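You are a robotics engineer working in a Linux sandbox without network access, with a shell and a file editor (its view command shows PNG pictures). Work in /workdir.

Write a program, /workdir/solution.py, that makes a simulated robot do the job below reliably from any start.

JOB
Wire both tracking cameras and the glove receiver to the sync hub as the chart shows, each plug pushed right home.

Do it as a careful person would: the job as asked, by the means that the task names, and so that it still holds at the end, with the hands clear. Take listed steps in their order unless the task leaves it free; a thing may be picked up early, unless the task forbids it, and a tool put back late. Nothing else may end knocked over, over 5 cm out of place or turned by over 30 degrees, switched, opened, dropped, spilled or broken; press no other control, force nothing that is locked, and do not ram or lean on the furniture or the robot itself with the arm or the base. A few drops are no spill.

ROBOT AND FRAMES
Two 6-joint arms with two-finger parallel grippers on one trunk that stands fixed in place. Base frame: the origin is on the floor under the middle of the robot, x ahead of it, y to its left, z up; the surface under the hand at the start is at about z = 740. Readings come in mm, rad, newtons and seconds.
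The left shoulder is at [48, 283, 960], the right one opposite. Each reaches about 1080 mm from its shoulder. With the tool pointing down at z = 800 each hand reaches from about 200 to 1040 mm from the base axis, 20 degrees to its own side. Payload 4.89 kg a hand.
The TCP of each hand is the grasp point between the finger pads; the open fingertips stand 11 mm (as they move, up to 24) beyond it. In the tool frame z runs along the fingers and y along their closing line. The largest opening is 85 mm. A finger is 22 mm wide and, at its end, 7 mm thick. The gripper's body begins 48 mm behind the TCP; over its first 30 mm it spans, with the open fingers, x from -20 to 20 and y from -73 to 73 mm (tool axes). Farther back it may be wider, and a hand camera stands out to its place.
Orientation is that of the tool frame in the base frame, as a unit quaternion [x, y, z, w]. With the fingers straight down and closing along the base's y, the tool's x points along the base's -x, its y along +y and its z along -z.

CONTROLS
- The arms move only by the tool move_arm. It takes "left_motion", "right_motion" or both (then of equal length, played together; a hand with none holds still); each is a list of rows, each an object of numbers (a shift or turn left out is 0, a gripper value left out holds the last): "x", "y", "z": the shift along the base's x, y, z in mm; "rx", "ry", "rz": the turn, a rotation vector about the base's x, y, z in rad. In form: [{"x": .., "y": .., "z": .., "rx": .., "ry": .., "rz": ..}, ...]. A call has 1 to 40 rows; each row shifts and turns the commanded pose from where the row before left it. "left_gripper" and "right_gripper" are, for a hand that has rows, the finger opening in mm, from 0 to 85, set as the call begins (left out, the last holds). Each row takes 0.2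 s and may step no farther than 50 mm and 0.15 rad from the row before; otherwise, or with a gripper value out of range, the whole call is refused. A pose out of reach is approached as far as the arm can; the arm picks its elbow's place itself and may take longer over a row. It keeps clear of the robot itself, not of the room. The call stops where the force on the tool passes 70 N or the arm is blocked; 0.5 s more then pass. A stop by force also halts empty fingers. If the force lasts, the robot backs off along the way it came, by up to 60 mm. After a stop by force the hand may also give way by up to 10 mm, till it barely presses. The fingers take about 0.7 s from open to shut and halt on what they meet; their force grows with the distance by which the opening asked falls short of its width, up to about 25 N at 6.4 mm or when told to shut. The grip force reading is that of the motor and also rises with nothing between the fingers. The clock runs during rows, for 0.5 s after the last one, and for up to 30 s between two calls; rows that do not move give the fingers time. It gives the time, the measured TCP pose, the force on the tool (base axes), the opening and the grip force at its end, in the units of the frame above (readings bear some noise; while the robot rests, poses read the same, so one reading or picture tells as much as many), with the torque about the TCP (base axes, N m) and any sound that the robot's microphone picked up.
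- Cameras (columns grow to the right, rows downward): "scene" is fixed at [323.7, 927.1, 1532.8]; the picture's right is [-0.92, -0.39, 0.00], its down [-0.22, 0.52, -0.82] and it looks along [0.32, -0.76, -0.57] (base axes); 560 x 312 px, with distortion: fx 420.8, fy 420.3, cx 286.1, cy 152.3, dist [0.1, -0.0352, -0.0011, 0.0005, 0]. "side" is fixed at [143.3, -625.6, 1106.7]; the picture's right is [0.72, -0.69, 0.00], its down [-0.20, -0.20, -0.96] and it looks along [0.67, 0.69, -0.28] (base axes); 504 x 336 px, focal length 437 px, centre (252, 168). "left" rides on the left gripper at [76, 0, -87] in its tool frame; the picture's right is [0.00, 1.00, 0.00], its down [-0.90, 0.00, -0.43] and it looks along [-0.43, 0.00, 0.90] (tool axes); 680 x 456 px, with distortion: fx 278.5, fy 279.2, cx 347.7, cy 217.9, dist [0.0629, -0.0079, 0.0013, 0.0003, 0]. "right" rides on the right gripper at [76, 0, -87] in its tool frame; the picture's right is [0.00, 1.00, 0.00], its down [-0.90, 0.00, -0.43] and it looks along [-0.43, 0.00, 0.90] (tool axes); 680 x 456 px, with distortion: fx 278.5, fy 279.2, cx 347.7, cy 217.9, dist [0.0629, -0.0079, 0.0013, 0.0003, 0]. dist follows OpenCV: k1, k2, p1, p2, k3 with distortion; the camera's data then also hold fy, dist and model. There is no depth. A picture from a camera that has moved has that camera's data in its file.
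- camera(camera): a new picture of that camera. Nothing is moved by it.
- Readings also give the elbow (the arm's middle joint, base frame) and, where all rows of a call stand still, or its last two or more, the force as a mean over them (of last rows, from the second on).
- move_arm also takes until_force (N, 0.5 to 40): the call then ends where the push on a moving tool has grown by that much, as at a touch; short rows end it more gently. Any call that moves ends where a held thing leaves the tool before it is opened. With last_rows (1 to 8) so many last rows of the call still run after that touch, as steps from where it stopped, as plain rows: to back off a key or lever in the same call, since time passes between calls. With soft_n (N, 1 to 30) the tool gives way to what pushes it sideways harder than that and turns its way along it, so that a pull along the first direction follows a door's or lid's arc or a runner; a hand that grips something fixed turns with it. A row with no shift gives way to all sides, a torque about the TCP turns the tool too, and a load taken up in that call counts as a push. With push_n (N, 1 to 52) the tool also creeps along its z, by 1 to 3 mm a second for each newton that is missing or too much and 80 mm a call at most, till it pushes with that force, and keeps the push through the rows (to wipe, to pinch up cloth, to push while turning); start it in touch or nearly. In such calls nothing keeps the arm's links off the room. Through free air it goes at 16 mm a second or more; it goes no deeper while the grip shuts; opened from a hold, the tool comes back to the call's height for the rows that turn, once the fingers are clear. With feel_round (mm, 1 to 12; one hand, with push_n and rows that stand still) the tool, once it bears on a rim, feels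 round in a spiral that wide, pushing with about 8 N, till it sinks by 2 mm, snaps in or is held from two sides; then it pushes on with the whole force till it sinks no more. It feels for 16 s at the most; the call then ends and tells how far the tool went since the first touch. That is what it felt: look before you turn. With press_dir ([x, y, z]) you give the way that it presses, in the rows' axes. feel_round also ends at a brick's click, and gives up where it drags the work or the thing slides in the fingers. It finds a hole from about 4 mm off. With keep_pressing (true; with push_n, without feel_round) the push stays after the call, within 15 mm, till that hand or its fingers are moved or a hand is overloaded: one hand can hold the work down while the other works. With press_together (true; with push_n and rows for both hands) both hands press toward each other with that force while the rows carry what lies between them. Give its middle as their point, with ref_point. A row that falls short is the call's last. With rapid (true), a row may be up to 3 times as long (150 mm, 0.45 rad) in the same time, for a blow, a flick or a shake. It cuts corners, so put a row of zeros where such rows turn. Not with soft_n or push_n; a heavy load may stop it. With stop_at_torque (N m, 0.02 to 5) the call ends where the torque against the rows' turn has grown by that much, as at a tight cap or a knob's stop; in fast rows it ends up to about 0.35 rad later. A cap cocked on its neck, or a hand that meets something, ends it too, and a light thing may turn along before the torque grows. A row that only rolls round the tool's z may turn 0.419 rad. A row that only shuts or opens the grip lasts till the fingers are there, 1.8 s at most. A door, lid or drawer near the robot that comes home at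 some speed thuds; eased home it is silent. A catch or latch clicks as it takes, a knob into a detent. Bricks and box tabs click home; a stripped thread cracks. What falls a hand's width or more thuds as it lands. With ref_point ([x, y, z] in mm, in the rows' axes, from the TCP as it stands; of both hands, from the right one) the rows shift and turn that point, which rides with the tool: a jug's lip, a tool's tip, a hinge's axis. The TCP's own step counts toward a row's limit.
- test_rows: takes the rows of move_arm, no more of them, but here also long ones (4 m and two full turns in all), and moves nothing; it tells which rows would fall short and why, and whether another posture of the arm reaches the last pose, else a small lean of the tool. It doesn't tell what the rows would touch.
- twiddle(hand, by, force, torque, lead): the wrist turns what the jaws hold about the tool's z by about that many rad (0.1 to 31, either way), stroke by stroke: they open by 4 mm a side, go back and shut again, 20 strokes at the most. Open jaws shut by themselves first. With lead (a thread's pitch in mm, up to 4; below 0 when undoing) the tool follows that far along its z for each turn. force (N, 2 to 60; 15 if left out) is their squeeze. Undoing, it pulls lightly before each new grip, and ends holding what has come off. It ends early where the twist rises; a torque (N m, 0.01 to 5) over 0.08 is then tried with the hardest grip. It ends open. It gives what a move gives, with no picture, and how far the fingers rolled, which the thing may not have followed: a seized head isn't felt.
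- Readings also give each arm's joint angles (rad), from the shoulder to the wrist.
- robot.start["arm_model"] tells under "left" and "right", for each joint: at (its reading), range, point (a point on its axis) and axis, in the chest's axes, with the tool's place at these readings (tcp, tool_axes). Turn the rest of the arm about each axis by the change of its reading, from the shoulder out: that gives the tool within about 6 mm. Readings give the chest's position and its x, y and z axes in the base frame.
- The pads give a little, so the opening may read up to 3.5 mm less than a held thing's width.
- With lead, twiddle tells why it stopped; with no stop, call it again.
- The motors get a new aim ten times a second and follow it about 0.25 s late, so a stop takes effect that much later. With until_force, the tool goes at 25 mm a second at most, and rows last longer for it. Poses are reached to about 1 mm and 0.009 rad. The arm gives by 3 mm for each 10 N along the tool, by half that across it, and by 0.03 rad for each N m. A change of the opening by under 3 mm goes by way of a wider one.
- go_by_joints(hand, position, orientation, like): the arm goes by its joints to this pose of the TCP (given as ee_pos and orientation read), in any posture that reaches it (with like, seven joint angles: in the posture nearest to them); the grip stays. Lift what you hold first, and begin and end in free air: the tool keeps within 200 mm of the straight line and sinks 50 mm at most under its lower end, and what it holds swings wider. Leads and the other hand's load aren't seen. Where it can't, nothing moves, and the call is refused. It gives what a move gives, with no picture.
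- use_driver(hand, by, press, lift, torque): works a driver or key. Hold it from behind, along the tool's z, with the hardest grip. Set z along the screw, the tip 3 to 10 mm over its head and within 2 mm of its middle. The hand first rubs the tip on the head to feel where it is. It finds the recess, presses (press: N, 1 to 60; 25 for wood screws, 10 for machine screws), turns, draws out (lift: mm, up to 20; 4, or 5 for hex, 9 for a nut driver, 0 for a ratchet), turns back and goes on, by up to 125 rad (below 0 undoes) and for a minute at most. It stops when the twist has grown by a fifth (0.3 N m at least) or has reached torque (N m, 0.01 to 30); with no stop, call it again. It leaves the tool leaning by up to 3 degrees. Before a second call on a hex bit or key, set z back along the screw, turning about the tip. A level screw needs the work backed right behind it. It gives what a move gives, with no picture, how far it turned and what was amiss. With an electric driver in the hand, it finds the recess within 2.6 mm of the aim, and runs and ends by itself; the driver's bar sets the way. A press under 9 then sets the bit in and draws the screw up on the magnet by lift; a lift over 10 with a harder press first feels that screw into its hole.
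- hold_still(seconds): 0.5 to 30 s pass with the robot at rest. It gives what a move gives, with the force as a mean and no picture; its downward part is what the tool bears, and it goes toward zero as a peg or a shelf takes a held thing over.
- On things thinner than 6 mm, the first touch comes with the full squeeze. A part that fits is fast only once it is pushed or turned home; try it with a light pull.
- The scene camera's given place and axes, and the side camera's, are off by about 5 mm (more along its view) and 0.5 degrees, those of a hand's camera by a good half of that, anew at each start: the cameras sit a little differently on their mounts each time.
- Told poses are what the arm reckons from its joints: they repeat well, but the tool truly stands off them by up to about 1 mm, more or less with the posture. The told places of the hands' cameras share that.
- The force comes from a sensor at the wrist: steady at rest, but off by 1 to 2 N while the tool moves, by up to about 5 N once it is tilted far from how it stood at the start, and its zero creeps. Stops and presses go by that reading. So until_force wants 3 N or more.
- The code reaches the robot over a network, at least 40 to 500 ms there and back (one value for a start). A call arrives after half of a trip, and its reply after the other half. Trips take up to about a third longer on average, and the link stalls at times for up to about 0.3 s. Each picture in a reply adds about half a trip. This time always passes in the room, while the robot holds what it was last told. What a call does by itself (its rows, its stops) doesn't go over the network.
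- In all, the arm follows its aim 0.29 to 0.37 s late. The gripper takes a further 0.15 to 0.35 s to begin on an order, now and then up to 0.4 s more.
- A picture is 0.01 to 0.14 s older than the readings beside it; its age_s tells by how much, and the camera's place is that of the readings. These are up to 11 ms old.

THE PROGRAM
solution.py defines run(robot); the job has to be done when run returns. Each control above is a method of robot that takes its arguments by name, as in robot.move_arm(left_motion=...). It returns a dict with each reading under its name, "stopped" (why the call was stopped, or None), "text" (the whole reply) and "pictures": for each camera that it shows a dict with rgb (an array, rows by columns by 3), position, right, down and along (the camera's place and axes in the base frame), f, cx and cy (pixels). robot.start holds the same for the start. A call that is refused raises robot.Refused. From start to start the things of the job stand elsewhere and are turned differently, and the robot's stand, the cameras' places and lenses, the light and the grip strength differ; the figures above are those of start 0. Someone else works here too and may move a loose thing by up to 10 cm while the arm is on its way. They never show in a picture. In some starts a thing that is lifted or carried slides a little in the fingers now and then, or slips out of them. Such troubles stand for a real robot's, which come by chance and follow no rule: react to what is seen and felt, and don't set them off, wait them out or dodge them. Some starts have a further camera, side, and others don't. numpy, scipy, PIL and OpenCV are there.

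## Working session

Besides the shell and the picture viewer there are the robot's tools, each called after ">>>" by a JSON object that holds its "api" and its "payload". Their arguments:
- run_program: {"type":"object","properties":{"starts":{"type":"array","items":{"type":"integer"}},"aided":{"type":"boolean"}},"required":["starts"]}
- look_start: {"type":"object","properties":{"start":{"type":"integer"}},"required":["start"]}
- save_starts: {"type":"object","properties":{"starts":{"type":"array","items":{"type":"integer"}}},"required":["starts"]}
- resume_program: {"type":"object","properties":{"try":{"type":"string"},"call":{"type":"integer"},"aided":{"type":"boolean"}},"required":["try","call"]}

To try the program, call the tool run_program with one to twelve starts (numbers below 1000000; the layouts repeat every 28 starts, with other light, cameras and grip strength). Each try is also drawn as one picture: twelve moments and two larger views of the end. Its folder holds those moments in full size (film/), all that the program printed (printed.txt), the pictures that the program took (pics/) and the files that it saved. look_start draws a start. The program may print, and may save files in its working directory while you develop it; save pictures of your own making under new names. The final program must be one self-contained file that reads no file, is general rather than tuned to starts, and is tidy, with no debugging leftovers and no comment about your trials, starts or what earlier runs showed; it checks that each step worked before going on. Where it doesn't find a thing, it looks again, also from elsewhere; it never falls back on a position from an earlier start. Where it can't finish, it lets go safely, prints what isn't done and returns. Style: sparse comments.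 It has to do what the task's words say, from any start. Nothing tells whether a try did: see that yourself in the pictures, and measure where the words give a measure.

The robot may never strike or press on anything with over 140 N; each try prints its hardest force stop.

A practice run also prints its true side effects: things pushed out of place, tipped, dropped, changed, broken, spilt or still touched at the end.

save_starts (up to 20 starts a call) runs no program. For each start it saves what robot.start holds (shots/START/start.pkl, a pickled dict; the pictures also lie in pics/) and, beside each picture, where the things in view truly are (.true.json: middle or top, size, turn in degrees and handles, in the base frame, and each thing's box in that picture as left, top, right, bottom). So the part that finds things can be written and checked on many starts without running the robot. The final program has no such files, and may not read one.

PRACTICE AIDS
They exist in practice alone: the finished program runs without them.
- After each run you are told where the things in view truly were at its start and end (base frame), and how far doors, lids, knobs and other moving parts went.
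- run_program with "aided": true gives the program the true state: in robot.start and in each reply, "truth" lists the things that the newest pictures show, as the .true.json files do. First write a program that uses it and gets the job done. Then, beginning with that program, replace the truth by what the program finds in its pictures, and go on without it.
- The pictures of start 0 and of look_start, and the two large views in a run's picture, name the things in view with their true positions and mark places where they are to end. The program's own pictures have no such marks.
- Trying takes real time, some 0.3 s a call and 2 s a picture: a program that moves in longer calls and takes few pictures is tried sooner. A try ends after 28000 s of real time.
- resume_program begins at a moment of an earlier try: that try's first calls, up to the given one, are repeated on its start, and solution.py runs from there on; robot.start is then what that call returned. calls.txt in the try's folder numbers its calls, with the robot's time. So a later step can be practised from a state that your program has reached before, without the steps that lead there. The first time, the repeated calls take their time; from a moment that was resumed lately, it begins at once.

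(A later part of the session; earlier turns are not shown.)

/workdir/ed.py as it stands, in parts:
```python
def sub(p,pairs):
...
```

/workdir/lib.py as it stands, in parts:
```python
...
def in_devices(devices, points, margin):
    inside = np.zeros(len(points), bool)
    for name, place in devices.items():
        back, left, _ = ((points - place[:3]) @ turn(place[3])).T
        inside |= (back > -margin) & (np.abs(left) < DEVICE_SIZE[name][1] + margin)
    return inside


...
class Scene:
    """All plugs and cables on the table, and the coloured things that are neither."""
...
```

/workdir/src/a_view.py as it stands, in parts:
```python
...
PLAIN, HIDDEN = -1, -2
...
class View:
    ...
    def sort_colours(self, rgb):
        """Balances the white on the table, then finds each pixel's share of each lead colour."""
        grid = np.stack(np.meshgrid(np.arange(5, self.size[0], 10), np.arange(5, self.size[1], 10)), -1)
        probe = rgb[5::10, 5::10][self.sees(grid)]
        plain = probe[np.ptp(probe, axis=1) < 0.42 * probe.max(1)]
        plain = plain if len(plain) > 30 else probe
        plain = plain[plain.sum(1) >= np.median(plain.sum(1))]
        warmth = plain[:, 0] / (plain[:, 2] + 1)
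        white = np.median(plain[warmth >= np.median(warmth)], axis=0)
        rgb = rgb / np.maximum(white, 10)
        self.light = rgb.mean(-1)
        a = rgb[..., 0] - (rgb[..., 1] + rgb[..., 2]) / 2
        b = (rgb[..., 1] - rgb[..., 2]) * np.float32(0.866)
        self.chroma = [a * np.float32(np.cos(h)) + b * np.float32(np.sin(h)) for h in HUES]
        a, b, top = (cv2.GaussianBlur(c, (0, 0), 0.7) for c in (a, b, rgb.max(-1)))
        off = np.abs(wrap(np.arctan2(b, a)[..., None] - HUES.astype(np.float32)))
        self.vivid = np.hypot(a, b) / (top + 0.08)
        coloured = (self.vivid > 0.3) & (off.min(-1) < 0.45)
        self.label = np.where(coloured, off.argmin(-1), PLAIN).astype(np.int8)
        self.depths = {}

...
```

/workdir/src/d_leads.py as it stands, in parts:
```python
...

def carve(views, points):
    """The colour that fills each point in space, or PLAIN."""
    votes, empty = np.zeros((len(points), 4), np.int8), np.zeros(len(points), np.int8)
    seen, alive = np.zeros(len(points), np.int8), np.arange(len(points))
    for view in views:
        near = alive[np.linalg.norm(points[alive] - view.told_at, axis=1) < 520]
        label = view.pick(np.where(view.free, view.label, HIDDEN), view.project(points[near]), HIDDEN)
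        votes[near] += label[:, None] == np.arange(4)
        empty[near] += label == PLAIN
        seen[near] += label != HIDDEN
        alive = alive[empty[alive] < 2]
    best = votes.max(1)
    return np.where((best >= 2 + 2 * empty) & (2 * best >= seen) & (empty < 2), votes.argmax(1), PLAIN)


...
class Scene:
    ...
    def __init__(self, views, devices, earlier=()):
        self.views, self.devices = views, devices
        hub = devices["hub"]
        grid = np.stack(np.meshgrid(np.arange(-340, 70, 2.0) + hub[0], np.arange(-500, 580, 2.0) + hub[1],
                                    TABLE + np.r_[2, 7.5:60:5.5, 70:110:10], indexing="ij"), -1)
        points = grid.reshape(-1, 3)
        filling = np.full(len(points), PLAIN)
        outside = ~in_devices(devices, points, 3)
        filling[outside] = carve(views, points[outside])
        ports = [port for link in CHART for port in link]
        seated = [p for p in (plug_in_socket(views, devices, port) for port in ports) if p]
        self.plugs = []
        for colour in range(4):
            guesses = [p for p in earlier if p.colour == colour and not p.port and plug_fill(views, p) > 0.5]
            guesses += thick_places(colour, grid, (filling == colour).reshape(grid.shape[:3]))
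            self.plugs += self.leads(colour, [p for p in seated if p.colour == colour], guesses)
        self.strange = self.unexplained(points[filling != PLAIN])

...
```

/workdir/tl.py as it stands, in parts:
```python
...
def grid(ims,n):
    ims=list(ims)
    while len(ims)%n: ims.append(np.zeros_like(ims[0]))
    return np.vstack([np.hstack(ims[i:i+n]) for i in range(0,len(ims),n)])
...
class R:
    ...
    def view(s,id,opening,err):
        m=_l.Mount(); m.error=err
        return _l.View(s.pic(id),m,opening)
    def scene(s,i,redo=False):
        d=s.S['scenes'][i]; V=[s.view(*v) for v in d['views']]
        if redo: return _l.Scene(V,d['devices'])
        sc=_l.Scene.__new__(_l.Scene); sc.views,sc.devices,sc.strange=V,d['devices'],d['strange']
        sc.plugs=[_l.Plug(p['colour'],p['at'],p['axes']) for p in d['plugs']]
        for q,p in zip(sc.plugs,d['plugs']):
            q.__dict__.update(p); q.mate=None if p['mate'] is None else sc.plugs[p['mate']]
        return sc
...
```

```bash
cd /workdir && cat src/f_robot.py src/z_dev.py
```

```text
# ---------------------------------------------------------------- the robot

OPEN, GRIP = 85.0, 7.0
SAFE_HEIGHT = TABLE + 150
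CARRY_HEIGHT = TABLE + 54
STANDOFF = 5.0


class Setback(Exception):
    """A step went otherwise than planned; the table has to be looked at again."""


class Hand:
    def __init__(self, side, start):
        self.side, self.sign = side, 1 if side == "left" else -1
        self.mount, self.devices, self.held = Mount(), {}, None
        self.base = np.array(start["arm_model"][side]["point"][0][:2])
        self.read(start)
        self.aim = self.at, self.axes

    def read(self, reply):
        self.at = np.array(reply[self.side + "_ee_pos"], float)
        self.axes = Rot.from_quat(reply[self.side + "_orientation"]).as_matrix()
        self.force = np.array(reply.get(self.side + "_mean force", reply[self.side + "_wrist_force"]), float)
        self.width = reply[self.side + "_gripper_width"]

    def stretch(self, at, axes):
        return np.linalg.norm((at - WRIST_LENGTH * axes[:, 2])[:2] - self.base)

    def pose_for(self, plug):
        """The tool pose that puts the held plug where this one is."""
        axes = plug.axes @ self.held.axes.T
        return plug.at - axes @ self.held.at, axes

    def rows(self, poses, step):
        rows, (at, axes) = [], self.aim
        for to, to_axes in poses:
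            change = np.r_[to - at, Rot.from_matrix(to_axes @ axes.T).as_rotvec()]
            count = int(max(np.linalg.norm(change[:3]) / step, np.linalg.norm(change[3:]) / 0.14)) + 1
            rows += [change / count] * count
            at, axes = to, to_axes
        return rows


class Job:
    def __init__(self, robot):
        self.robot = robot
        self.hands = [Hand(side, robot.start) for side in ("left", "right")]
        self.devices, self.middle = {}, np.array([880.0, 0.0])
        self.tried, self.cleared, self.home = [], [], {}

    def move(self, paths, step=45.0, opening=None, rest=0, loaded=False, **options):
        """Moves hands through lists of poses. Unless loaded, the next move starts from the measured pose."""
        rows = {hand: hand.rows(poses, step) for hand, poses in paths.items()}
        count = max(max(len(r) for r in rows.values()) + rest, 1)
        for first in range(0, count, 40):
            arguments = dict(options)
            for hand, own in rows.items():
                own = (own + [np.zeros(6)] * count)[first:min(first + 40, count)]
                arguments[hand.side + "_motion"] = [dict(zip(("x", "y", "z", "rx", "ry", "rz"), row.tolist()))
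                                                    for row in own]
                if opening is not None:
                    arguments[hand.side + "_gripper"] = float(opening)
            reply = self.robot.move_arm(**arguments)
            if reply["stopped"]:
                break
        for hand, poses in paths.items():
            hand.read(reply)
            hand.aim = poses[-1] if poses else hand.aim
            note_move(hand, reply, len(paths))  # DEV
            if reply["stopped"] or not loaded:
                hand.aim = hand.at, hand.axes
        return reply

    def look(self, hand):
        picture = self.robot.camera(camera=hand.side)["pictures"][hand.side]
        return View(picture, hand.mount, hand.width)

    def overview(self, variant=0):
        """Pictures of the whole table from four places a hand; each variant uses other places."""
        views = []
        nudge = np.array([np.sin(2.1 * variant) * 30, np.sin(1.3 * variant) * 45, np.sin(0.8 * variant) * 25])
        places = [(-75, 350), (-250, 330), (-250, 150), (-75, 110)]
        if self.hands[0].at[1] + self.hands[1].at[1] < 2 * self.middle[1]:
            places.reverse()
        for x, y in places:
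            at = np.r_[self.middle + [x, y], TABLE + 215] + nudge
            self.move({h: [(at - [0, 220 * (1 - h.sign), 0], FINGERS_DOWN)] for h in self.hands}, opening=OPEN, rest=1)
            views += [self.look(hand) for hand in self.hands]
        return views

    def park(self, hand):
        return np.r_[self.middle + [-170, 370 * hand.sign], TABLE + 215], FINGERS_DOWN

    def survey(self):
        """Finds the devices, and calibrates each hand's camera on their socket frames."""
        for variant in range(4):
            overview = self.overview(variant)
            rough = find_devices(overview)
            if "hub" in rough:
                self.middle = rough["hub"][:2]
            if len(rough) < len(PORTS):
                continue
            views = {hand: [v for v in overview if v.mount is hand.mount] for hand in self.hands}
            self.move({hand: [self.park(hand)] for hand in self.hands})
            for left, right, back, height, yaw, lean, roll in (
                    (210, -300, 100, 135, 0, 0.05, 0), (250, -310, 75, 85, -0.45, 0.3, 0),
                    (190, -225, 65, 70, 0, 0.45, 0), (140, -250, 80, 90, 0.45, 0.25, 0),
                    (160, -190, 75, 100, 0, 0.15, 0.3), (55, -320, 65, 70, 0, 0.3, 0), (270, -65, 65, 70, 0, 0.3, 0)):
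                poses = {}
                for hand, y in zip(self.hands, (left, right)):
                    row = turn(rough["hub"][3])
                    at = np.r_[self.middle, TABLE + height] + row @ [-back, y, 0]
                    poses[hand] = [(at, row @ turn(yaw * hand.sign, lean, roll * hand.sign) @ FINGERS_DOWN)]
                self.move(poses, rest=2)
                for hand in self.hands:
                    views[hand].append(self.look(hand))
            self.move({hand: [(np.r_[hand.at[:2], SAFE_HEIGHT], hand.axes)] for hand in self.hands})
            found = [calibrate(views[hand], hand.mount, rough) for hand in self.hands]
            note("calibrated", [h.mount.error for h in self.hands], found)  # DEV
            if all("hub" in f for f in found) and all(name in found[0] or name in found[1] for name in PORTS):
                self.devices = {name: np.mean([f[name] for f in found if name in f], 0) for name in PORTS}
                for hand, own in zip(self.hands, found):
                    hand.devices = {**self.devices, **own}
                self.middle = self.devices["hub"][:2]
                return True
        return False

    def hover(self, grasp):
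        """Brings the hand over a grasp and the other hand out of its way."""
        hand, axes = grasp.hand, grasp.axes
        other = self.hands[1 - self.hands.index(hand)]
        at = tool_pose(grasp.way[-1], axes)[0]
        at = at - axes[:, 2] * max(35, TABLE + 56 - grasp.way[-1][2])
        self.move({hand: [(np.r_[at[:2], SAFE_HEIGHT], axes), (at, axes)], other: [self.park(other)]},
                  opening=grasp.opening, rest=2)

    def reach_in(self, grasp, shift=0):
        hand, axes = grasp.hand, grasp.axes
        poses = [tool_pose(point + shift, axes) for point in grasp.way]
        above = poses[0][0] - axes[:, 2] * (hand.at[2] - poses[0][0][2])
        self.move({hand: [(above, axes)] + poses}, step=5, until_force=5, rest=1)
        if np.linalg.norm(hand.at - poses[-1][0]) > 3:
            raise Setback("the fingers met something on the way in")

    def withdraw(self, hand):
        self.move({hand: []}, opening=hand.width + 6.5, rest=3)
        axes, hand.held = hand.axes, None
        clear = hand.at - axes[:, 2] * max(0, TABLE + 85 - hand.at[2])
        self.move({hand: [(clear, axes), (np.r_[clear[:2], max(clear[2], SAFE_HEIGHT)], axes)]}, step=15)

    def pick(self, plug, grasp):
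        """Grips a plug and finds how it sits between the fingers."""
        hand = grasp.hand
        self.hover(grasp)
        view = self.look(hand)
        prior = Plug(plug.colour, plug.at + hand.devices["hub"][:3] - self.devices["hub"][:3], plug.axes)
        prior.at[2] += self.devices["hub"][2] - (plug.at[2] if plug.port else TABLE + SOCKET_HEIGHT)
        seen = fit_plug(prior, [view], [2, 2, 0.15, 0.02, 0.008, 0.05])
        note_held(view, prior, seen)  # DEV
        if seen.support < 0.5 or np.linalg.norm(seen.tip - prior.tip) > 4.5:
            raise Setback("the plug is no longer where it was")
        self.reach_in(grasp, seen.at - plug.at)
        if not plug.port:
            view = self.look(hand)
            note_held(view, seen, seen)  # DEV
            if cable_alongside(view, seen, grasp.way[-1], grasp.opening):
                raise Setback("a cable runs between the fingers")
        self.move({hand: []}, opening=GRIP, rest=3)
        if not 13 < hand.width < 16.5:
            raise Setback("the fingers did not shut on the plug alone")
        held = seen.seen_from(hand.at, hand.axes)
        nose = unit(held.axes[:, 0] * [1, 0, 1])
        held = Plug(plug.colour, held.at * [1, 0, 1], np.c_[nose, [0, 1, 0], np.cross(nose, [0, 1, 0])])
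        view = self.look(hand)
        prior = held.carried_by(view.tool_at, view.tool_axes)
        seen = fit_held(prior, view, [4, 1, 0.2, 0.01, 0.012, 0.01], [(x, 0, 0, 0, 0, 0) for x in range(-9, 10, 3)])
        note_held(view, prior, seen)  # DEV
        if seen.support < 0.45 or (seen.at - prior.at) @ prior.axes[:, 0] < -4:
            raise Setback("the plug does not sit well between the fingers")
        hand.held = seen.seen_from(view.tool_at, view.tool_axes)

    def check_held(self, hand):
        """Looks at the held plug, follows it if it has slid, and gives its pose."""
        view = self.look(hand)
        prior = hand.held.carried_by(view.tool_at, view.tool_axes)
        plug = fit_held(prior, view, [0.5, 0.3, 0.1, 0.01, 0.006, 0.01], [np.zeros(6)])
        if plug.support < 0.7 or np.linalg.norm(plug.at - prior.at) > 0.7:
            starts = [(x, 0, z, 0, dip, 0) for x in (-5, 0, 5) for z in (-4, 0) for dip in (-0.3, 0, 0.3)]
            plug = fit_held(prior, view, [1.0, 0.5, 1.0, 0.02, 0.08, 0.02], starts)
            note("SLID")  # DEV
        note_held(view, prior, plug)  # DEV
        if plug.support < 0.4:
            raise Setback("no plug is seen between the fingers")
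        hand.held = plug.seen_from(view.tool_at, view.tool_axes)
        return hand.held.carried_by(hand.at, hand.axes)

    def haul(self, hand, poses):
        """Moves with a plug in the hand, stopping if its lead catches."""
        reply = self.move({hand: poses}, step=14, until_force=6, rest=2)
        if hand.width < 12:
            hand.held = None
            raise Setback("the plug slipped out")
        if reply["stopped"] or np.linalg.norm(hand.at - poses[-1][0]) > 4:
            raise Setback("the lead was held back")

    def lift(self, hand, out):
        """Slides the held plug out from under things and raises it over everything."""
        clear, plug = hand.at + out + 1.5 * UP, hand.held.carried_by(hand.at, hand.axes)
        try:
            self.haul(hand, [(clear, hand.axes), (clear + UP * max(10, CARRY_HEIGHT - plug.at[2]), hand.axes)])
        except Setback:
            self.move({hand: [(np.r_[hand.at[:2], clear[2]], hand.axes)]}, step=5, until_force=4)
            raise

    def carry(self, hand, goal):
        """Brings the raised plug down to a pose, from a little behind it."""
        at, axes = hand.pose_for(goal)
        before = at - 6 * goal.axes[:, 0]
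        height = max(at[2] + CARRY_HEIGHT - goal.at[2], hand.at[2])
        front = min(hand.at[0], self.devices["hub"][0] - 52)
        self.haul(hand, [(np.r_[front, hand.at[1:]], hand.axes), (np.r_[front, hand.at[1], height], hand.axes),
                         (np.r_[before[:2], height], axes), (before, axes), (at, axes)])

    def lay_down(self, hand, place):
        try:
            self.carry(hand, Plug(place.colour, place.at + 12 * UP, place.axes))
        finally:
            if hand.held:
                drop = hand.held.carried_by(hand.at, hand.axes).at[2] - place.at[2] - 1
                self.move({hand: [(hand.at - drop * UP, hand.axes)]}, step=4, until_force=4)

    def push(self, hand, port):
        """Pushes the held plug, its tip entered, to the bottom of its socket. Tells whether it snapped in."""
        goal = plugged(hand.devices, port)
        way, snapped = goal.axes[:, 0], False
        for extra in (4.5, 7.0, 9.0):
            travel = (hand.pose_for(goal)[0] - hand.aim[0]) @ way + extra
            reply = self.move({hand: [(hand.aim[0] + way * travel, hand.aim[1])]}, step=2, rest=2, loaded=True)
            snapped = snapped or "snap" in reply["text"]
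            if (hand.aim[0] - hand.at) @ way > (4.0 if snapped else 6.0) or reply["stopped"]:
                break
        self.move({hand: [(hand.aim[0] - way * ((hand.aim[0] - hand.at) @ way - 1), hand.aim[1])]}, loaded=True)
        return snapped

    def insert(self, hand, port):
        mouth, socket = socket_pose(hand.devices, port)
        way = socket[:, 0]
        for left, up in ((0, 0), (0, 0), (0, -1.5), (0, 1.5), (1.5, 0), (-1.5, 0), (0, -3), (0, 3)):
            for _ in range(3):
                plug = self.check_held(hand)
                if plug.axes[:, 0] @ way > np.cos(0.035) and np.linalg.norm(mouth - STANDOFF * way - plug.tip) < 3:
                    break
                swing = socket @ plug.axes.T
                if abs((swing @ hand.axes)[0, 2] - 0.2) > 0.36:
                    raise Setback("the plug has turned too far in the fingers")
                self.move({hand: [(mouth - STANDOFF * way + swing @ (hand.at - plug.tip), swing @ hand.axes)]},
                          step=3, rest=2)
            error = mouth + socket @ [0, left, up] - hand.held.carried_by(hand.at, hand.axes).tip
            gap, origin, zero = error @ way, hand.at, hand.force
            lined_up = hand.aim[0] + error
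            self.move({hand: [(lined_up - 2 * way, hand.axes), (lined_up + 4.5 * way, hand.axes)]},
                      step=1.5, rest=2, loaded=True)
            depth, force = (hand.at - origin) @ way - gap, (zero - hand.force) @ way
            note("entered", depth, force, "side", hand.at - origin - error, hand.force - zero)  # DEV
            if hand.width < 12:
                hand.held = None
                raise Setback("the plug slipped out")
            if depth > 1.7 and force < 11:
                return self.push(hand, port)
            note("MISS")  # DEV
            self.move({hand: [(lined_up - STANDOFF * way, hand.aim[1])]}, step=3, rest=2)
        raise Setback("the plug does not enter its socket")

    def transfer(self, scene, plug, goal, grasp):
        """Takes a plug into a socket or to a place on the table; failing that, lays it back."""
        hand = grasp.hand
        self.pick(plug, grasp)
        self.lift(hand, grasp.out)
        if not goal.port:
            return self.lay_down(hand, goal)
        try:
            self.carry(hand, plugged(hand.devices, goal.port).moved([-STANDOFF - TIP_LENGTH[plug.colour], 0, 0, 0, 0, 0]))
            if self.insert(hand, goal.port):
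                self.home[goal.port] = None
            note("SNAP" if goal.port in self.home else "NOSNAP", goal.port)  # DEV
        except Setback:
            if hand.held:
                self.lay_down(hand, free_place(scene, plug, [hand])[1] or plug)
            raise

    def push_home(self, plug, grasp):
        self.pick(plug, grasp)
        self.push(grasp.hand, plug.port)
        self.home[plug.port] = None

    def drag(self, grasp):
        hand = grasp.hand
        self.tried.append(grasp.way[0])
        self.hover(grasp)
        self.reach_in(grasp)
        self.move({hand: []}, opening=0, rest=3)
        if not 1.5 < hand.width < 5.5:
            raise Setback("the fingers did not shut on the cable alone")
        start = hand.at + 3 * UP
        self.move({hand: [(start, hand.axes), (start + grasp.out, hand.axes)]}, step=10, until_force=4)

    def proud_plugs(self, scene):
        """The plugs in sockets that were never felt to go home, or have visibly crept out since."""
        for port, gap in list(self.home.items()):
            plug = scene.in_port(port)
            if not plug or plug.gap > (2.4 if gap is None else gap + 1.0):
                del self.home[port]
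            elif gap is None:
                self.home[port] = plug.gap
        return [p for p in scene.plugs if p.port and p.port not in self.home]

    def next_action(self, scene, proud):
        """The grasp to make next, and what to do with it."""
        for plug in proud:
            grasp = plan_grasp(scene, plug, self.hands, plug, self.tried)
            if grasp:
                note("PUSH HOME", plug.port, plug.gap)  # DEV
                return grasp, partial(self.push_home, plug)
        step = choose_step(scene, self.hands, self.tried)
        if step and step[2] and self.cleared.count(step[1].port) < 2:
            clearing = plan_clearing(scene, *step[:2], self.hands, self.tried)
            if clearing:
                self.cleared.append(step[1].port)
                step = clearing
        if step and not step[2]:
            plug, goal, _ = step
            place = free_place(scene, plug, self.hands, lambda p: 0 if best_hand(self.hands, p, goal, 0.26) else 20)[1]
            step = plug, place, place and plan_grasp(scene, plug, self.hands, place, self.tried)
        if step and step[2]:
            plug, goal, grasp = step
            note("STEP" if goal.port else "MOVE", COLOUR_NAMES[plug.colour], plug.at, round(np.degrees(plug.yaw)), goal.port or goal.at, (grasp.hand.side[0], round(float(grasp.cost), 1), grasp.opening, (grasp.way - plug.at) @ turn(plug.yaw), (grasp.out @ turn(plug.yaw))[:2].round()))  # DEV
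            return grasp, partial(self.transfer, scene, plug, goal)
        for plug in [step[0]] if step else []:
            grasp = plan_drag(scene, plug, self.hands, self.tried)
            if grasp:
                note("DRAG", COLOUR_NAMES[plug.colour], plug.at, grasp.way, grasp.out, grasp.cost)  # DEV
                return grasp, self.drag
        raise Setback("no loose plug can be reached")

    def work(self):
        """Looks, does the best next step, and looks again, until all is wired. Gives what is left."""
        plugs, variant, fruitless, most = [], 0, 0, 0
        while True:
            scene = Scene(self.overview(variant), self.devices, plugs)
            note_scene(self, scene)  # DEV
            plugs, proud = scene.plugs, self.proud_plugs(scene)
            left = [(a, b) for a, b in CHART
                    if a not in self.home or b not in self.home or scene.in_port(a).mate not in (None, scene.in_port(b))]
            fruitless, most = 0 if len(self.home) > most else fruitless + 1, max(most, len(self.home))
            if not left or fruitless > 9:
                return left
            grasp = None
            try:
                grasp, action = self.next_action(scene, proud)
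                action(grasp)
            except Setback as setback:
                note("SETBACK", setback)  # DEV
                variant += 1
                if grasp:
                    self.tried.append(grasp.way[0])
            if grasp:
                self.withdraw(grasp.hand)


def run(robot):
    robot = Spy(robot)  # DEV
    job = Job(robot)
    left = job.work() if job.survey() else CHART
    for a, b in left:
        print(f"Not done: the {COLOUR_NAMES[PORTS[a[0]][a[1]]]} lead from the {a[0]} to the {b[0]}.")
    if not left:
        print("All seven leads are plugged in.")
    note_end()  # DEV


import pickle, time, collections
np.set_printoptions(precision=2, suppress=True, linewidth=250)
_S = dict(calls=0, pics=0, log=None, t0=time.time(), scenes=[], held=[], count=collections.Counter())


class Spy:
    def __init__(self, robot):
        self._r, self.start, self.Refused = robot, robot.start, robot.Refused

    def __getattr__(self, name):
        def call(**kw):
            r = getattr(self._r, name)(**kw)
            _S["calls"] += 1
            if name == "camera":
                r["pictures"][kw["camera"]]["id"] = (_S["pics"], kw["camera"])
                _S["pics"] += 1
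            return r
        return call


_init = View.__init__
def _view_init(self, picture, mount, opening):
    _init(self, picture, mount, opening)
    self.id, self.opening = picture.get("id"), opening
View.__init__ = _view_init


def note(*a):
    if _S["log"] is None:
        _S["log"] = open("log.txt", "w", buffering=1)
    if str(a[0]).isupper():
        _S["count"][a[0] + (":" + str(a[1]) if a[0] == "SETBACK" else "")] += 1
    a = [round(float(x), 2) if isinstance(x, float) else x for x in a]
    print(("[%d %ds] " % (_S["calls"], time.time() - _S["t0"]) + " ".join(map(str, a))).replace("\n", "").replace("array", "").replace("     ", ""), file=_S["log"])


def note_move(hand, reply, n):
    extra = [l for l in reply["text"].split("\n") if not l.startswith(("left_", "right_", "chest", "t:", "right joints", "left joints", "stops so"))]
    if n == 1 or extra or np.linalg.norm(hand.at - hand.aim[0]) > 2.5:
        note("   mv", hand.side[0], hand.at, hand.at - hand.aim[0], "F", hand.force, "w", hand.width, [e[:110] for e in extra] or "")


def note_held(view, prior, plug):
    _S["held"].append((view.id, view.opening, view.mount.error, prior.colour, prior.at, prior.axes, plug.at, plug.axes))
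    note("  fit", len(_S["held"]) - 1, view.id, "d", (plug.at - prior.at) @ prior.axes, np.degrees(Rot.from_matrix(prior.axes.T @ plug.axes).as_rotvec()), "in tool", (plug.at - view.tool_at) @ view.tool_axes, plug.support)


def note_frames(view, devices):
    marks = [(n, measure_frames(view, n, devices[n], 3)) for n in devices]
    marks = [m for m in marks if m[1]]
    if marks:
        f = least_squares(lambda x: np.concatenate([frame_misses(view, m, devices[n] + np.r_[x, 0]) for n, m in marks] + [x]), np.zeros(3), loss="soft_l1", f_scale=0.3)
        note("  frames", f.x, len(f.fun))


def note_scene(job, scene):
    _S["scenes"].append(dict(call=_S["calls"], views=[(v.id, v.opening, v.mount.error) for v in scene.views], devices=scene.devices,
                             hands=[(h.mount.error, h.devices) for h in job.hands], tried=list(job.tried), strange=scene.strange,
                             plugs=[dict(colour=p.colour, at=p.at, axes=p.axes, port=p.port, gap=p.gap, cable=p.cable, support=p.support, doubt=p.doubt,
                                         mate=scene.plugs.index(p.mate) if p.mate in scene.plugs else None) for p in scene.plugs]))
    pickle.dump({k: _S[k] for k in ("scenes", "held")}, open("state.pkl", "wb"))
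    note("SCENE", len(_S["scenes"]) - 1, "plugs", len(scene.plugs), "unpaired", sum(p.mate is None for p in scene.plugs), "gaps", np.array([p.gap for p in scene.plugs if p.port]))


def note_end():
    print(dict(_S["count"]), "real %ds" % (time.time() - _S["t0"]))
```

```bash
cd /workdir && cat tl.py t12.py sc.py lg.sh build.sh ed.py hd.py
```

```text
import numpy as np, cv2, pickle, json
def proj(p,P):
    P=np.asarray(P,float)-p['position']
    z=P@p['along']; x=P@p['right']/z; y=P@p['down']/z
    k1,k2,p1,p2,k3=p.get('dist',np.zeros(5))
    r2=x*x+y*y; g=1+k1*r2+k2*r2*r2+k3*r2**3
    xd=x*g+2*p1*x*y+p2*(r2+2*x*x); yd=y*g+p1*(r2+2*y*y)+2*p2*x*y
    u=p['f']*xd+p['cx']; v=p.get('fy',p['f'])*yd+p['cy']
    bad=(z<=1)|(r2>3.5)
    return np.where(bad,-1e4,u),np.where(bad,-1e4,v)
def ortho(p,x0,x1,y0,y1,z,res=1.0):
    X,Y=np.meshgrid(np.arange(x1,x0,-res),np.arange(y1,y0,-res),indexing='ij')
    u,v=proj(p,np.dstack([X,Y,np.full_like(X,z,dtype=float)]))
    return cv2.remap(p['rgb'],u.astype('f4'),v.astype('f4'),cv2.INTER_CUBIC)
def start(s): return pickle.load(open(f'/workdir/shots/{s}/start.pkl','rb'))
def save(n,rgb): cv2.imwrite(f'/workdir/v/{n}.png',np.ascontiguousarray(rgb[...,::-1]))
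def grid(ims,n):
    ims=list(ims)
    while len(ims)%n: ims.append(np.zeros_like(ims[0]))
    return np.vstack([np.hstack(ims[i:i+n]) for i in range(0,len(ims),n)])
def P(run,i):
    import glob
    return pickle.load(open(glob.glob(f'/workdir/runs/{run:03d}_*')[0]+f'/p_{i}.pkl','rb'))
def face(p,x,y0,y1,z0,z1,res):
    Z,Y=np.meshgrid(np.arange(z1,z0,-res),np.arange(y1,y0,-res),indexing='ij')
    u,v=proj(p,np.dstack([np.full_like(Z,x,dtype=float),Y,Z]))
    return cv2.remap(p['rgb'],u.astype('f4'),v.astype('f4'),cv2.INTER_CUBIC)
def gam(im,g=0.6): return (255*(im/255.)**g).astype('uint8')
def Q(run,s,i): return pickle.load(open(f'/workdir/runs/{run:03d}_start{s}/p_{i}.pkl','rb'))
def show(v,q,size=300,half=None):
    import lib
    c=v.project(q.at); half=half or max(20,np.abs(v.project([q.tip,q.tail])-c).max()*1.2); k=size/2/half
    im=gam(cv2.warpAffine(v.rgb,np.array([[k,0,size/2-k*c[0]],[0,k,size/2-k*c[1]]]),(size,size),flags=cv2.INTER_CUBIC),.75)
    T=lambda uv:tuple(np.rint((uv-c)*k+size/2).astype(int).tolist())
    for uv in q.outline(v)[1]: cv2.circle(im,T(uv),1,(255,255,255),-1)
    for uv in q.edges(v,2.5)[1]: cv2.circle(im,T(uv),1,(255,0,255),-1)
    cv2.circle(im,T(v.project(q.tip)),2,(0,255,255),-1)
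    return im
import lib as _l
_oi=_l.View.__init__
def _ni(s,p,*a,**k): _oi(s,p,*a,**k); s.rgb=p['rgb']
_l.View.__init__=_ni
np.set_printoptions(precision=2,suppress=True,linewidth=200)
COL=[(60,120,255),(255,230,0),(255,40,40),(0,255,90)]
def draw(sc,res=0.6,x0=570,x1=950,y0=None,y1=None,text=''):
    Yh=sc.devices['hub'][1]; y0=Yh-460 if y0 is None else y0; y1=Yh+560 if y1 is None else y1
    X,Y=np.meshgrid(np.arange(x1,x0,-res),np.arange(y1,y0,-res),indexing='ij'); G=np.dstack([X,Y,X*0+746])
    im=np.zeros(X.shape+(3,),'f4'); best=np.full(X.shape,1e9)
    for v in sc.views:
        uv=v.project(G); d=np.where(v.sees(uv),np.linalg.norm(G-v.told_at,axis=-1),2e9); m=d<best
        im[m]=v.warp(v.rgb,uv)[m]; best[m]=d[m]
    im=gam(im.astype('uint8'),.8)
    T=lambda p:(int((y1-p[1])/res),int((x1-p[0])/res))
    for q in getattr(sc,'strange',[]): cv2.circle(im,T(q),0,(255,0,255),-1)
    for p in sc.plugs:
        c=p.world([(-16,-7.5,0),(16,-7.5,0),(25,0,0),(16,7.5,0),(-16,7.5,0)])
        cv2.polylines(im,[np.array([T(q) for q in c])],True,(255,255,255) if p.mate else (255,0,255),1)
        for q in p.cable: cv2.circle(im,T(q),int(np.clip(1+(q[2]-742)/6,0,8)),COL[p.colour] if q[2]>745.5 else (0,0,0),1)
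        cv2.putText(im,'%d'%(p.support*100)+('/%.1f'%p.gap if p.port else ''),T(p.tip+[6,12,0]),0,.35,(0,255,255),1)
    cv2.putText(im,text,(5,im.shape[0]-8),0,.6,(255,255,0),2)
    return im
class R:
    def __init__(s,run,st):
        import glob
        s.d=f'/workdir/runs/{run:03d}_start{st}'; s.S=pickle.load(open(s.d+'/state.pkl','rb'))
        s.files=sorted([f for f in glob.glob(s.d+'/pics/*.png') if not f.split('/')[-1].startswith('000_')],key=lambda f:int(f.split('/')[-1].split('_')[0]))
    def pic(s,id):
        f=s.files[id[0]]; assert id[1] in f.split('/')[-1],(f,id)
        p=json.load(open(f[:-4]+'.json')); p['rgb']=cv2.imread(f)[...,::-1].copy(); p['id']=id
        return p
    def view(s,id,opening,err):
        m=_l.Mount(); m.error=err
        return _l.View(s.pic(id),m,opening)
    def scene(s,i,redo=False):
        d=s.S['scenes'][i]; V=[s.view(*v) for v in d['views']]
        if redo: return _l.Scene(V,d['devices'])
        sc=_l.Scene.__new__(_l.Scene); sc.views,sc.devices,sc.strange=V,d['devices'],d['strange']
        sc.plugs=[_l.Plug(p['colour'],p['at'],p['axes']) for p in d['plugs']]
        for q,p in zip(sc.plugs,d['plugs']):
            q.__dict__.update(p); q.mate=None if p['mate'] is None else sc.plugs[p['mate']]
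        return sc
    def hands(s,i=-1):
        H=[_l.Hand(h,start(0)) for h in('left','right')]
        for h,(e,d) in zip(H,s.S['scenes'][i]['hands']): h.mount.error,h.devices=e,d
        return H
    def held(s,i):
        id,op,err,c,a0,x0,a1,x1=s.S['held'][i]
        return s.view(id,op,err),_l.Plug(c,a0,x0),_l.Plug(c,a1,x1)
from tl import *
from lib import *
import time,lib
lib.note=lambda *a:print('   ',*[str(x).replace('\n','').replace('array','').replace('   ','') for x in a])
class Rb: start=start(0)
def plan(run,st,i,redo=True):
    r=R(run,st); t=time.time(); sc=r.scene(i,redo); t1=time.time()
    j=Job(Rb); j.hands=r.hands(); j.devices=sc.devices
    print(st,i,len(sc.plugs),sum(not p.mate for p in sc.plugs),round(t1-t,1),end='')
    try: j.next_action(sc,[])
    except Setback as e: print(e)
    if time.time()-t1>3: print('      plan',round(time.time()-t1,1))
    return sc,j
if __name__=='__main__':
    import sys
    for a in sys.argv[1:]: plan(*map(int,a.split(':')))
# python sc.py ncols res run:start:scene[:y0:y1] ...
from tl import *
import sys
n=int(sys.argv[1]); res=float(sys.argv[2]); ims=[]
for a in sys.argv[3:]:
    redo=a.endswith('r'); a=[int(x) for x in a.rstrip('r').split(':')]
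    sc=R(a[0],a[1]).scene(a[2],redo); Y=sc.devices['hub'][1]
    y0,y1=a[3:5] if len(a)>3 else (Y-400,Y+360)
    ims.append(draw(sc,res,600,930,round(y0),round(y0)+round(y1-y0),text=str(a[:3])))
save('a',grid(ims,n))
# sh lg.sh run start : compact event list
grep -E "^\[[0-9]+ [0-9]+s\] [A-Z]" runs/$(printf %03d $1)_start$2/log.txt | sed -E 's/^\[([0-9]+) [0-9]+s\]/\1/; s/ plugs 14 unpaired 0//; s/ gaps.*//; s/([0-9])\.[0-9]*([], ])/\1\2/g; s/  */ /g; s/left camera/LC/g; s/right camera/RC/g; s/glove receiver/G/g; s/[(),'"'"']//g; s/\[ /[/g; s/ \]/]/g' | awk '/SCENE/{printf "\n%s",$0;next}{$1="";printf " |%s",$0}' | sed 's/SCENE /s/'; echo
cd /workdir; cat src/[a-z]_*.py > lib.py
cp lib.py solution.py
def sub(p,pairs):
    s=open(p).read()
    for a,b in pairs:
        if isinstance(a,tuple):
            i=s.index(a[0]); j=s.index(a[1],i) if a[1] else len(s); s=s[:i]+b+s[j:]
        else:
            assert s.count(a)==1,(p,a,s.count(a)); s=s.replace(a,b)
    open(p,'w').write(s)
# python hd.py ncols run:start:heldindex|pN ...  full hand pictures
from tl import *
import sys
ims=[]
for a in sys.argv[2:]:
    b=a.split(':'); r=R(int(b[0]),int(b[1]))
    if b[2][0]=='p': im=gam(cv2.imread(r.files[int(b[2][1:])])[...,::-1],.75)
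    else:
        v,p,q=r.held(int(b[2])); im=gam(v.rgb,.75)
        for uv in q.outline(v,5)[1]: cv2.circle(im,tuple(np.rint(uv).astype(int).tolist()),0,(255,255,255),-1)
    im=np.ascontiguousarray(im[::-1,::-1][60:,80:-80]); cv2.putText(im,a,(5,20),0,.6,(255,255,0),2); ims.append(im)
save('a',grid(ims,int(sys.argv[1])))
```

```bash
cd /workdir && for s in 11 22 26; do echo == $s; wc -c runs/007_start$s/printed.txt; done; cat > t14.py <<'E'
from tl import *
from lib import *
import lib,sys,time,traceback,resource
for st in map(int,sys.argv[2:]):
    r=R(int(sys.argv[1]),st); n=len(r.files); d=r.S['scenes'][-1]
    V=[r.view((i,'left' if 'left' in r.files[i].split('/')[-1] else 'right'),85,d['hands'][0 if 'left' in r.files[i].split('/')[-1] else 1][0]) for i in range(n-8,n)]
    t=time.time()
    try:
        sc=Scene(V,d['devices'],r.scene(-1).plugs); print(st,len(sc.plugs),time.time()-t)
    except Exception: traceback.print_exc()
    print(resource.getrusage(0).ru_maxrss/1e3,'MB')
E
timeout 400 python t14.py 7 11 22 26
```

```text
== 11
0 runs/007_start11/printed.txt
== 22
0 runs/007_start22/printed.txt
== 26
0 runs/007_start26/printed.txt
11 14 8.1511971950531
454.008 MB
22 14 8.420329809188843
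574.588 MB
26 14 8.678626775741577
587.212 MB
```

```bash
cd /workdir && grep -n "vivid\|\.light" src/*.py; python - <<'E'
from ed import sub
sub('src/d_leads.py',[("""        points = grid.reshape(-1, 3)
        filling = np.full(len(points), PLAIN)
        outside = ~in_devices(devices, points, 3)
        filling[outside] = carve(views, points[outside])
""","""        points = grid.reshape(-1, 3)
        filling = np.concatenate([carve(views, devices, part) for part in np.array_split(points, 40)])
"""),
("def carve(views, points):","def carve(views, devices, points):"),
("np.zeros(len(points), np.int8), np.arange(len(points))","np.zeros(len(points), np.int8), np.flatnonzero(~in_devices(devices, points, 3))"),
("votes.argmax(1), PLAIN)","votes.argmax(1), PLAIN).astype(np.int8)")])
sub('src/a_view.py',[("""        self.vivid = np.hypot(a, b) / (top + 0.08)
        coloured = (self.vivid > 0.3) & (off.min(-1) < 0.45)""","""        coloured = (np.hypot(a, b) > 0.3 * (top + 0.08)) & (off.min(-1) < 0.45)""")])
E
sh build.sh; timeout 400 python t14.py 7 11 22 26; for s in 12 4 9 20 8 26; do echo "== $s"; sh lg.sh 7 $s | cut -c1-260; done
```

```text
src/a_view.py:131:        self.light = rgb.mean(-1)
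src/a_view.py:137:        self.vivid = np.hypot(a, b) / (top + 0.08)
src/a_view.py:138:        coloured = (self.vivid > 0.3) & (off.min(-1) < 0.45)
src/b_devices.py:36:        dark = cv2.blur(view.warp((view.light < 0.62) & (view.label < 0), uv), (30, 3))
11 14 8.022157430648804
254.968 MB
22 14 8.357638120651245
357.948 MB
26 14 8.716035604476929
371.632 MB
== 12

47 s0 | STEP red [871 85 747] -4 hub 2 l 0 25 [[-2 -0 -4]] [-2 0] | SNAP hub 2
73 s1 | MOVE red [874 137 747] -3 [860 144 747] l 0 25 [[-2 0 -4]] [-10 0]
96 s2 | STEP yellow [800 171 747] -11 hub 1 l 0 25 [[-2 -0 -4]] [-2 0] | SNAP hub 1
122 s3 | STEP yellow [820 221 747] 33 LC 1 l 0 25 [[-2 -0 -4]] [-2 0] | SNAP LC 1
148 s4 | STEP red [864 146 747] 9 LC 2 l 0 25 [[-2 0 -4]] [-2 -0] | SNAP LC 2
174 s5 | STEP red [847 -177 747] -33 RC 2 r 0 25 [[-2 0 -4]] [-2 0] | SNAP RC 2
200 s6 | STEP yellow [817 -130 748] 17 RC 1 r 0 25 [[-2 0 -4]] [-2 -0] | SNAP RC 1
226 s7 | STEP red [879 -131 747] -34 hub 5 r 1 25 [[-2 0 -1]] [-10 0] | SNAP hub 5
252 s8 | STEP green [759 -275 747] 25 hub 6 r 0 25 [[-2 -0 -4]] [-2 0] | SNAP hub 6
278 s9 | STEP green [793 -299 747] -62 G 0 r 0 25 [[-2 0 -4]] [-2 0] | SNAP G 0
304 s10 | STEP blue [889 354 747] -16 hub 0 l 0 25 [[-2 0 -4]] [-2 0] | SNAP hub 0
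330 s11 | STEP blue [860 340 747] 43 LC 0 l 0 25 [[-2 0 -4]] [-2 -0] | SNAP LC 0
356 s12 | STEP blue [783 16 747] 40 hub 3 l 0 21 [[-2 0 -4]] [-2 0] | SNAP hub 3
382 s13 | DRAG blue [795 -28 748] [[725 -86 740]] [30 26 0] 2.23
400 s14 plugs 13 unpaired 1 | STEP blue [826 -12 751] 60 RC 0 r 2 25 [[0 0 -3]] [-2 -0] | SNAP RC 0
426 s15 | STEP yellow [809 -41 750] 37 hub 4 r 3 25 [[0 14 9] [0 -0 9] [-3 -0 -3]] [-2 -0] | MISS | MISS | MISS | MISS | MISS | MISS | NOSNAP hub 4
470 s16 | PUSH HOME hub 4 4.77
491 s17
== 4

47 s0 | STEP yellow [839 -126 747] 3 RC 1 r 0 25 [[-2 -0 -4]] [-2 -0] | SNAP RC 1
73 s1 | STEP blue [803 -28 747] 18 RC 0 r 0 25 [[-2 0 -4]] [-2 0] | SNAP RC 0
99 s2 | STEP blue [792 18 747] 48 hub 3 l 0 25 [[-2 -0 -4]] [-2 -0] | SNAP hub 3
126 s3 | STEP yellow [839 -75 748] 17 hub 4 r 0 25 [[-1 0 -4]] [-2 -0] | SNAP hub 4
152 s4 | MOVE red [854 100 747] 14 [819 79 747] l 0 25 [[-2 0 -4]] [-2 -0]
175 s5 | STEP yellow [752 168 747] -26 hub 1 l 0 25 [[-2 0 -4]] [-2 -0] | SNAP hub 1
202 s6 | STEP yellow [786 220 747] 4 LC 1 l 0 25 [[-2 0 -4]] [-2 0] | SNAP LC 1
229 s7 | STEP red [839 150 747] 9 LC 2 l 0 25 [[-2 -0 -4]] [-2 0] | SNAP LC 2
256 s8 | STEP red [868 63 747] -18 hub 2 l 1 21 [[-6 0 -3]] [-2 0] | SNAP hub 2
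283 s9 | STEP red [816 -176 747] -4 hub 5 r 3 25 [[-2 -20 9] [-2 0 9] [-2 0 -4]] [-2 -8] | SNAP hub 5
309 s10 | STEP green [776 -191 748] -41 hub 6 r 2 25 [[-2 0 -1]] [-10 0] | SETBACK a cable runs between the fingers
327 s11 | STEP red [809 -239 747] -43 RC 2 r 0 25 [[-2 0 -4]] [-2 -0] | SNAP RC 2
353 s12 | STEP green [814 -190 747] -30 hub 6 r 4 25 [[-5 -32 9] [-5 -0 9] [-6 -0 -4]] [-2 -0] | SETBACK the fingers met something on the way in
370 s13 | STEP blue [777 206 750] 37 hub 0 l 5 25 [[-31 -9 9] [-31 -0 9] [-32 -0 -2] [-2 0 -4]] [-2 8] | SETBACK the fingers did not shut on the plug alone
389 s14 | STEP blue [800 216 749] 46 hub 0 l 4 19 [[2 9 9] [2 0 9] [0 -0 -4]] [-2 -0] | SNAP hub 0
416 s15 | PUSH HOME hub 4 0.84
438 s16 | STEP blue [703 273 747] 83 LC 0 l 0 25 [[-2 -0 -4]] [-2 -0] | SNAP LC 0
465 s17 | STEP green [821 -177 747] -28 hub 6 r 6 25 [[-6 -32 9] [-6 0 9] [-6 0 -4]] [-2 -8] | SETBACK the fingers met something on the way in
482 s18 | STEP green [806 -195 747] -45 hub 6 r 4 25 [[12 -9 9] [12 0 9] [12 0 -4] [-6 0 -4]] [-2 -0] | SNAP hub 6
508 s19 | STEP green [745 -259 747] -70 G 0 r 0 25 [[-2 0 -4]] [-2 -0] | SNAP G 0
534 s20
== 9

47 s0 | STEP red [867 118 747] 1 LC 2 l 0 25 [[-2 0 -4]] [-2 -0] | SNAP LC 2
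74 s1 | STEP red [869 70 747] -19 hub 2 l 0 25 [[-2 -0 -4]] [-2 -0] | SNAP hub 2
101 s2 | STEP yellow [805 227 747] -25 hub 1 l 0 25 [[-2 0 -4]] [-18 0] | SNAP hub 1
128 s3 | STEP yellow [833 253 747] 33 LC 1 l 0 25 [[-2 0 -4]] [-2 0] | SNAP LC 1
155 s4 | STEP blue [917 374 747] 5 LC 0 l 0 25 [[-2 0 -4]] [-2 -0] | SNAP LC 0
182 s5 | STEP red [803 -163 747] -11 hub 5 r 0 25 [[-2 0 -4]] [-2 0] | SNAP hub 5
208 s6 | STEP red [800 -209 747] -50 RC 2 r 0 25 [[-2 0 -4]] [-2 0] | SNAP RC 2
234 s7 | STEP yellow [811 -69 747] -1 hub 4 r 3 25 [[20 -0 -4] [-2 -0 -4]] [-2 0] | SNAP hub 4
260 s8 | STEP yellow [845 -143 747] -28 RC 1 r 0 25 [[-2 0 -4]] [-2 -0] | SNAP RC 1
286 s9 | STEP blue [791 -12 747] 2 RC 0 r 2 21 [[-6 0 -4]] [-2 16] | SNAP RC 0
312 s10 | PUSH HOME hub 4 0.04
334 s11 | STEP blue [797 32 747] 52 hub 3 l 0 25 [[-2 0 -4]] [-2 -0] | SNAP hub 3
361 s12 | STEP green [754 -272 747] 19 hub 6 r 0 25 [[-2 -0 -4]] [-2 -0] | SNAP hub 6
387 s13 | STEP green [785 -293 747] -68 G 0 r 0 25 [[-2 0 -4]] [-2 0] | SNAP G 0
413 s14 | DRAG blue [866 308 748] [[799 258 740]] [-128 -19 0] 3.72
431 s15 | STEP blue [797 278 747] 25 hub 0 l 4 25 [[16 32 9] [16 0 9] [16 0 -4] [-2 0 -4]] [-2 -0] | SETBACK the plug does not sit well between the fingers
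451 s16 | STEP blue [795 273 747] 50 hub 0 l 5 25 [[16 26 11] [16 -0 11] [16 -0 -3] [-2 -0 -3]] [-2 0] | SNAP hub 0
479 s17
== 20

47 s0 | STEP yellow [849 325 747] -33 LC 1 l 0 25 [[-2 0 -4]] [-2 0] | SNAP LC 1
74 s1 | STEP red [805 213 747] 12 LC 2 l 0 25 [[-2 -0 -4]] [-2 -0] | SNAP LC 2
101 s2 | STEP yellow [822 280 747] -26 hub 1 l 0 21 [[-2 0 -4]] [-2 0] | SNAP hub 1
128 s3 | STEP red [824 168 747] -44 hub 2 l 0 25 [[-2 -0 -4]] [-2 0] | SNAP hub 2
155 s4 | MOVE red [865 -30 747] -25 [819 -2 747] r 0 25 [[-2 -0 -4]] [-2 -0]
178 s5 | STEP blue [833 65 747] 8 RC 0 r 0 25 [[-2 -0 -4]] [-2 -0] | SNAP RC 0
204 s6 | STEP blue [830 113 747] 34 hub 3 l 0 25 [[-2 0 -4]] [-2 0] | SNAP hub 3
231 s7 | STEP red [841 -76 747] -17 RC 2 r 0 25 [[-2 0 -4]] [-2 -0] | SNAP RC 2
257 s8 | STEP red [817 33 749] 24 hub 5 l 0 25 [[-2 0 -4]] [-2 -0] | SNAP hub 5
284 s9 | STEP yellow [762 -40 747] 18 RC 1 r 0 25 [[-2 0 -4]] [-2 -0] | SNAP RC 1
310 s10 | STEP yellow [778 38 747] 51 hub 4 l 3 25 [[-2 26 9] [-2 -0 9] [-2 -0 -4]] [-2 -0] | SETBACK the fingers met something on the way in
327 s11 | STEP yellow [782 38 747] 55 hub 4 l 4 25 [[30 14 7] [30 0 7] [30 0 -4] [-2 0 -4]] [-2 0] | SNAP hub 4
354 s12 | STEP green [727 -157 747] -24 G 0 r 0 25 [[-2 0 -4]] [-2 0] | SNAP G 0
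380 s13 | STEP blue [926 464 747] -7 LC 0 l 0 25 [[-2 0 -4]] [-2 0] | SNAP LC 0
407 s14 | STEP green [748 -17 747] -13 hub 6 l 7 25 [[-36 -9 8] [-36 -0 8] [-36 -0 -3] [-6 -0 -3]] [-70 -0] | SETBACK the fingers did not shut on the plug alone
426 s15 | STEP green [729 -65 747] 63 hub 6 l 0 25 [[-2 0 -4]] [-10 0] | SNAP hub 6
453 s16 | DRAG blue [866 409 747] [[790 361 740]] [-119 -20 0] 3.47
471 s17 | STEP blue [809 384 747] 28 hub 0 l 5 25 [[1 32 9] [1 -0 9] [1 -0 -4]] [-2 -0] | SNAP hub 0
498 s18
== 8

47 s0 | STEP blue [816 -30 747] 0 RC 0 r 0 25 [[-2 0 -4]] [-2 -0] | SNAP RC 0
74 s1 | STEP blue [822 16 747] 37 hub 3 l 0 25 [[-2 -0 -4]] [-2 0] | SNAP hub 3
101 s2 | STEP red [856 110 747] -18 hub 2 l 0 25 [[-2 -0 -4]] [-2 -0] | SNAP hub 2
128 s3 | STEP yellow [763 222 747] 5 LC 1 l 0 25 [[-2 -0 -4]] [-2 0] | SNAP LC 1
155 s4 | STEP yellow [757 113 747] -56 hub 1 l 1 25 [[-6 -0 -4]] [-26 0] | SNAP hub 1
182 s5 | STEP red [870 157 747] 4 LC 2 l 0 25 [[-2 0 -4]] [-2 -0] | SNAP LC 2
209 s6 | STEP blue [830 322 747] -18 hub 0 l 0 25 [[-2 -0 -4]] [-2 -0] | SNAP hub 0
236 s7 | STEP blue [842 343 747] 48 LC 0 l 0 25 [[-1 0 -4]] [-2 0] | SNAP LC 0
262 s8 | STEP yellow [747 -125 747] -6 RC 1 r 0 25 [[-2 0 -4]] [-2 0] | SNAP RC 1
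289 s9 | STEP yellow [752 -73 747] -5 hub 4 r 3 25 [[20 -0 -4] [-2 -0 -4]] [-2 -0] | SETBACK the fingers met something on the way in
306 s10 | STEP yellow [751 -47 747] 62 hub 4 r 1 21 [[-2 0 -4]] [-2 -0] | SNAP hub 4
333 s11 | STEP red [779 -175 747] 28 hub 5 r 0 25 [[-2 0 -4]] [-18 -0] | SNAP hub 5
360 s12 | STEP green [825 -304 747] 25 hub 6 r 0 25 [[-2 0 -4]] [-2 -0] | SNAP hub 6
387 s13 | STEP green [828 -281 747] -54 G 0 r 0 25 [[-2 -0 -4]] [-2 -0] | SLID | SNAP G 0
414 s14 | STEP red [814 -212 747] -49 RC 2 r 0 25 [[-2 -0 -4]] [-2 0] | SNAP RC 2
441 s15
== 26

47 s0 | STEP yellow [821 -80 747] -16 hub 4 r 0 25 [[-2 0 -4]] [-2 0] | SNAP hub 4
73 s1 | STEP yellow [807 -131 747] -12 RC 1 r 0 25 [[-2 0 -4]] [-2 0] | SNAP RC 1
99 s2 | STEP blue [771 17 747] -4 hub 3 l 0 25 [[-2 0 -4]] [-2 0] | SNAP hub 3
126 s3 | STEP blue [769 -37 747] -4 RC 0 r 3 25 [[20 -0 -4] [-2 -0 -4]] [-2 -0] | SETBACK the fingers met something on the way in
143 s4 | STEP blue [791 -84 747] -60 RC 0 r 1 21 [[-2 0 -1]] [-2 0] | SNAP RC 0
169 s5 | STEP red [730 -150 747] 2 RC 2 r 0 25 [[-2 0 -4]] [-10 -0] | SNAP RC 2
195 s6 | STEP green [846 -302 747] -8 hub 6 r 0 25 [[-2 0 -4]] [-2 -0] | SNAP hub 6
221 s7 | STEP green [829 -308 747] -56 G 0 r 0 25 [[-2 0 -4]] [-2 -0] | SNAP G 0
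247 s8 | STEP red [822 93 747] 5 hub 2 l 0 25 [[-2 -0 -4]] [-2 -0] | SNAP hub 2
274 s9 | STEP yellow [786 191 747] -13 hub 1 l 0 25 [[-2 -0 -4]] [-2 0] | SNAP hub 1
301 s10 | STEP yellow [806 239 747] 42 LC 1 l 0 25 [[-2 -0 -4]] [-2 -0] | SNAP LC 1
328 s11 | STEP red [822 146 747] 20 LC 2 l 0 25 [[-2 0 -4]] [-2 0] | SNAP LC 2
355 s12 | STEP blue [850 290 747] 19 hub 0 l 0 25 [[-2 0 -4]] [-2 -0] | SNAP hub 0
```

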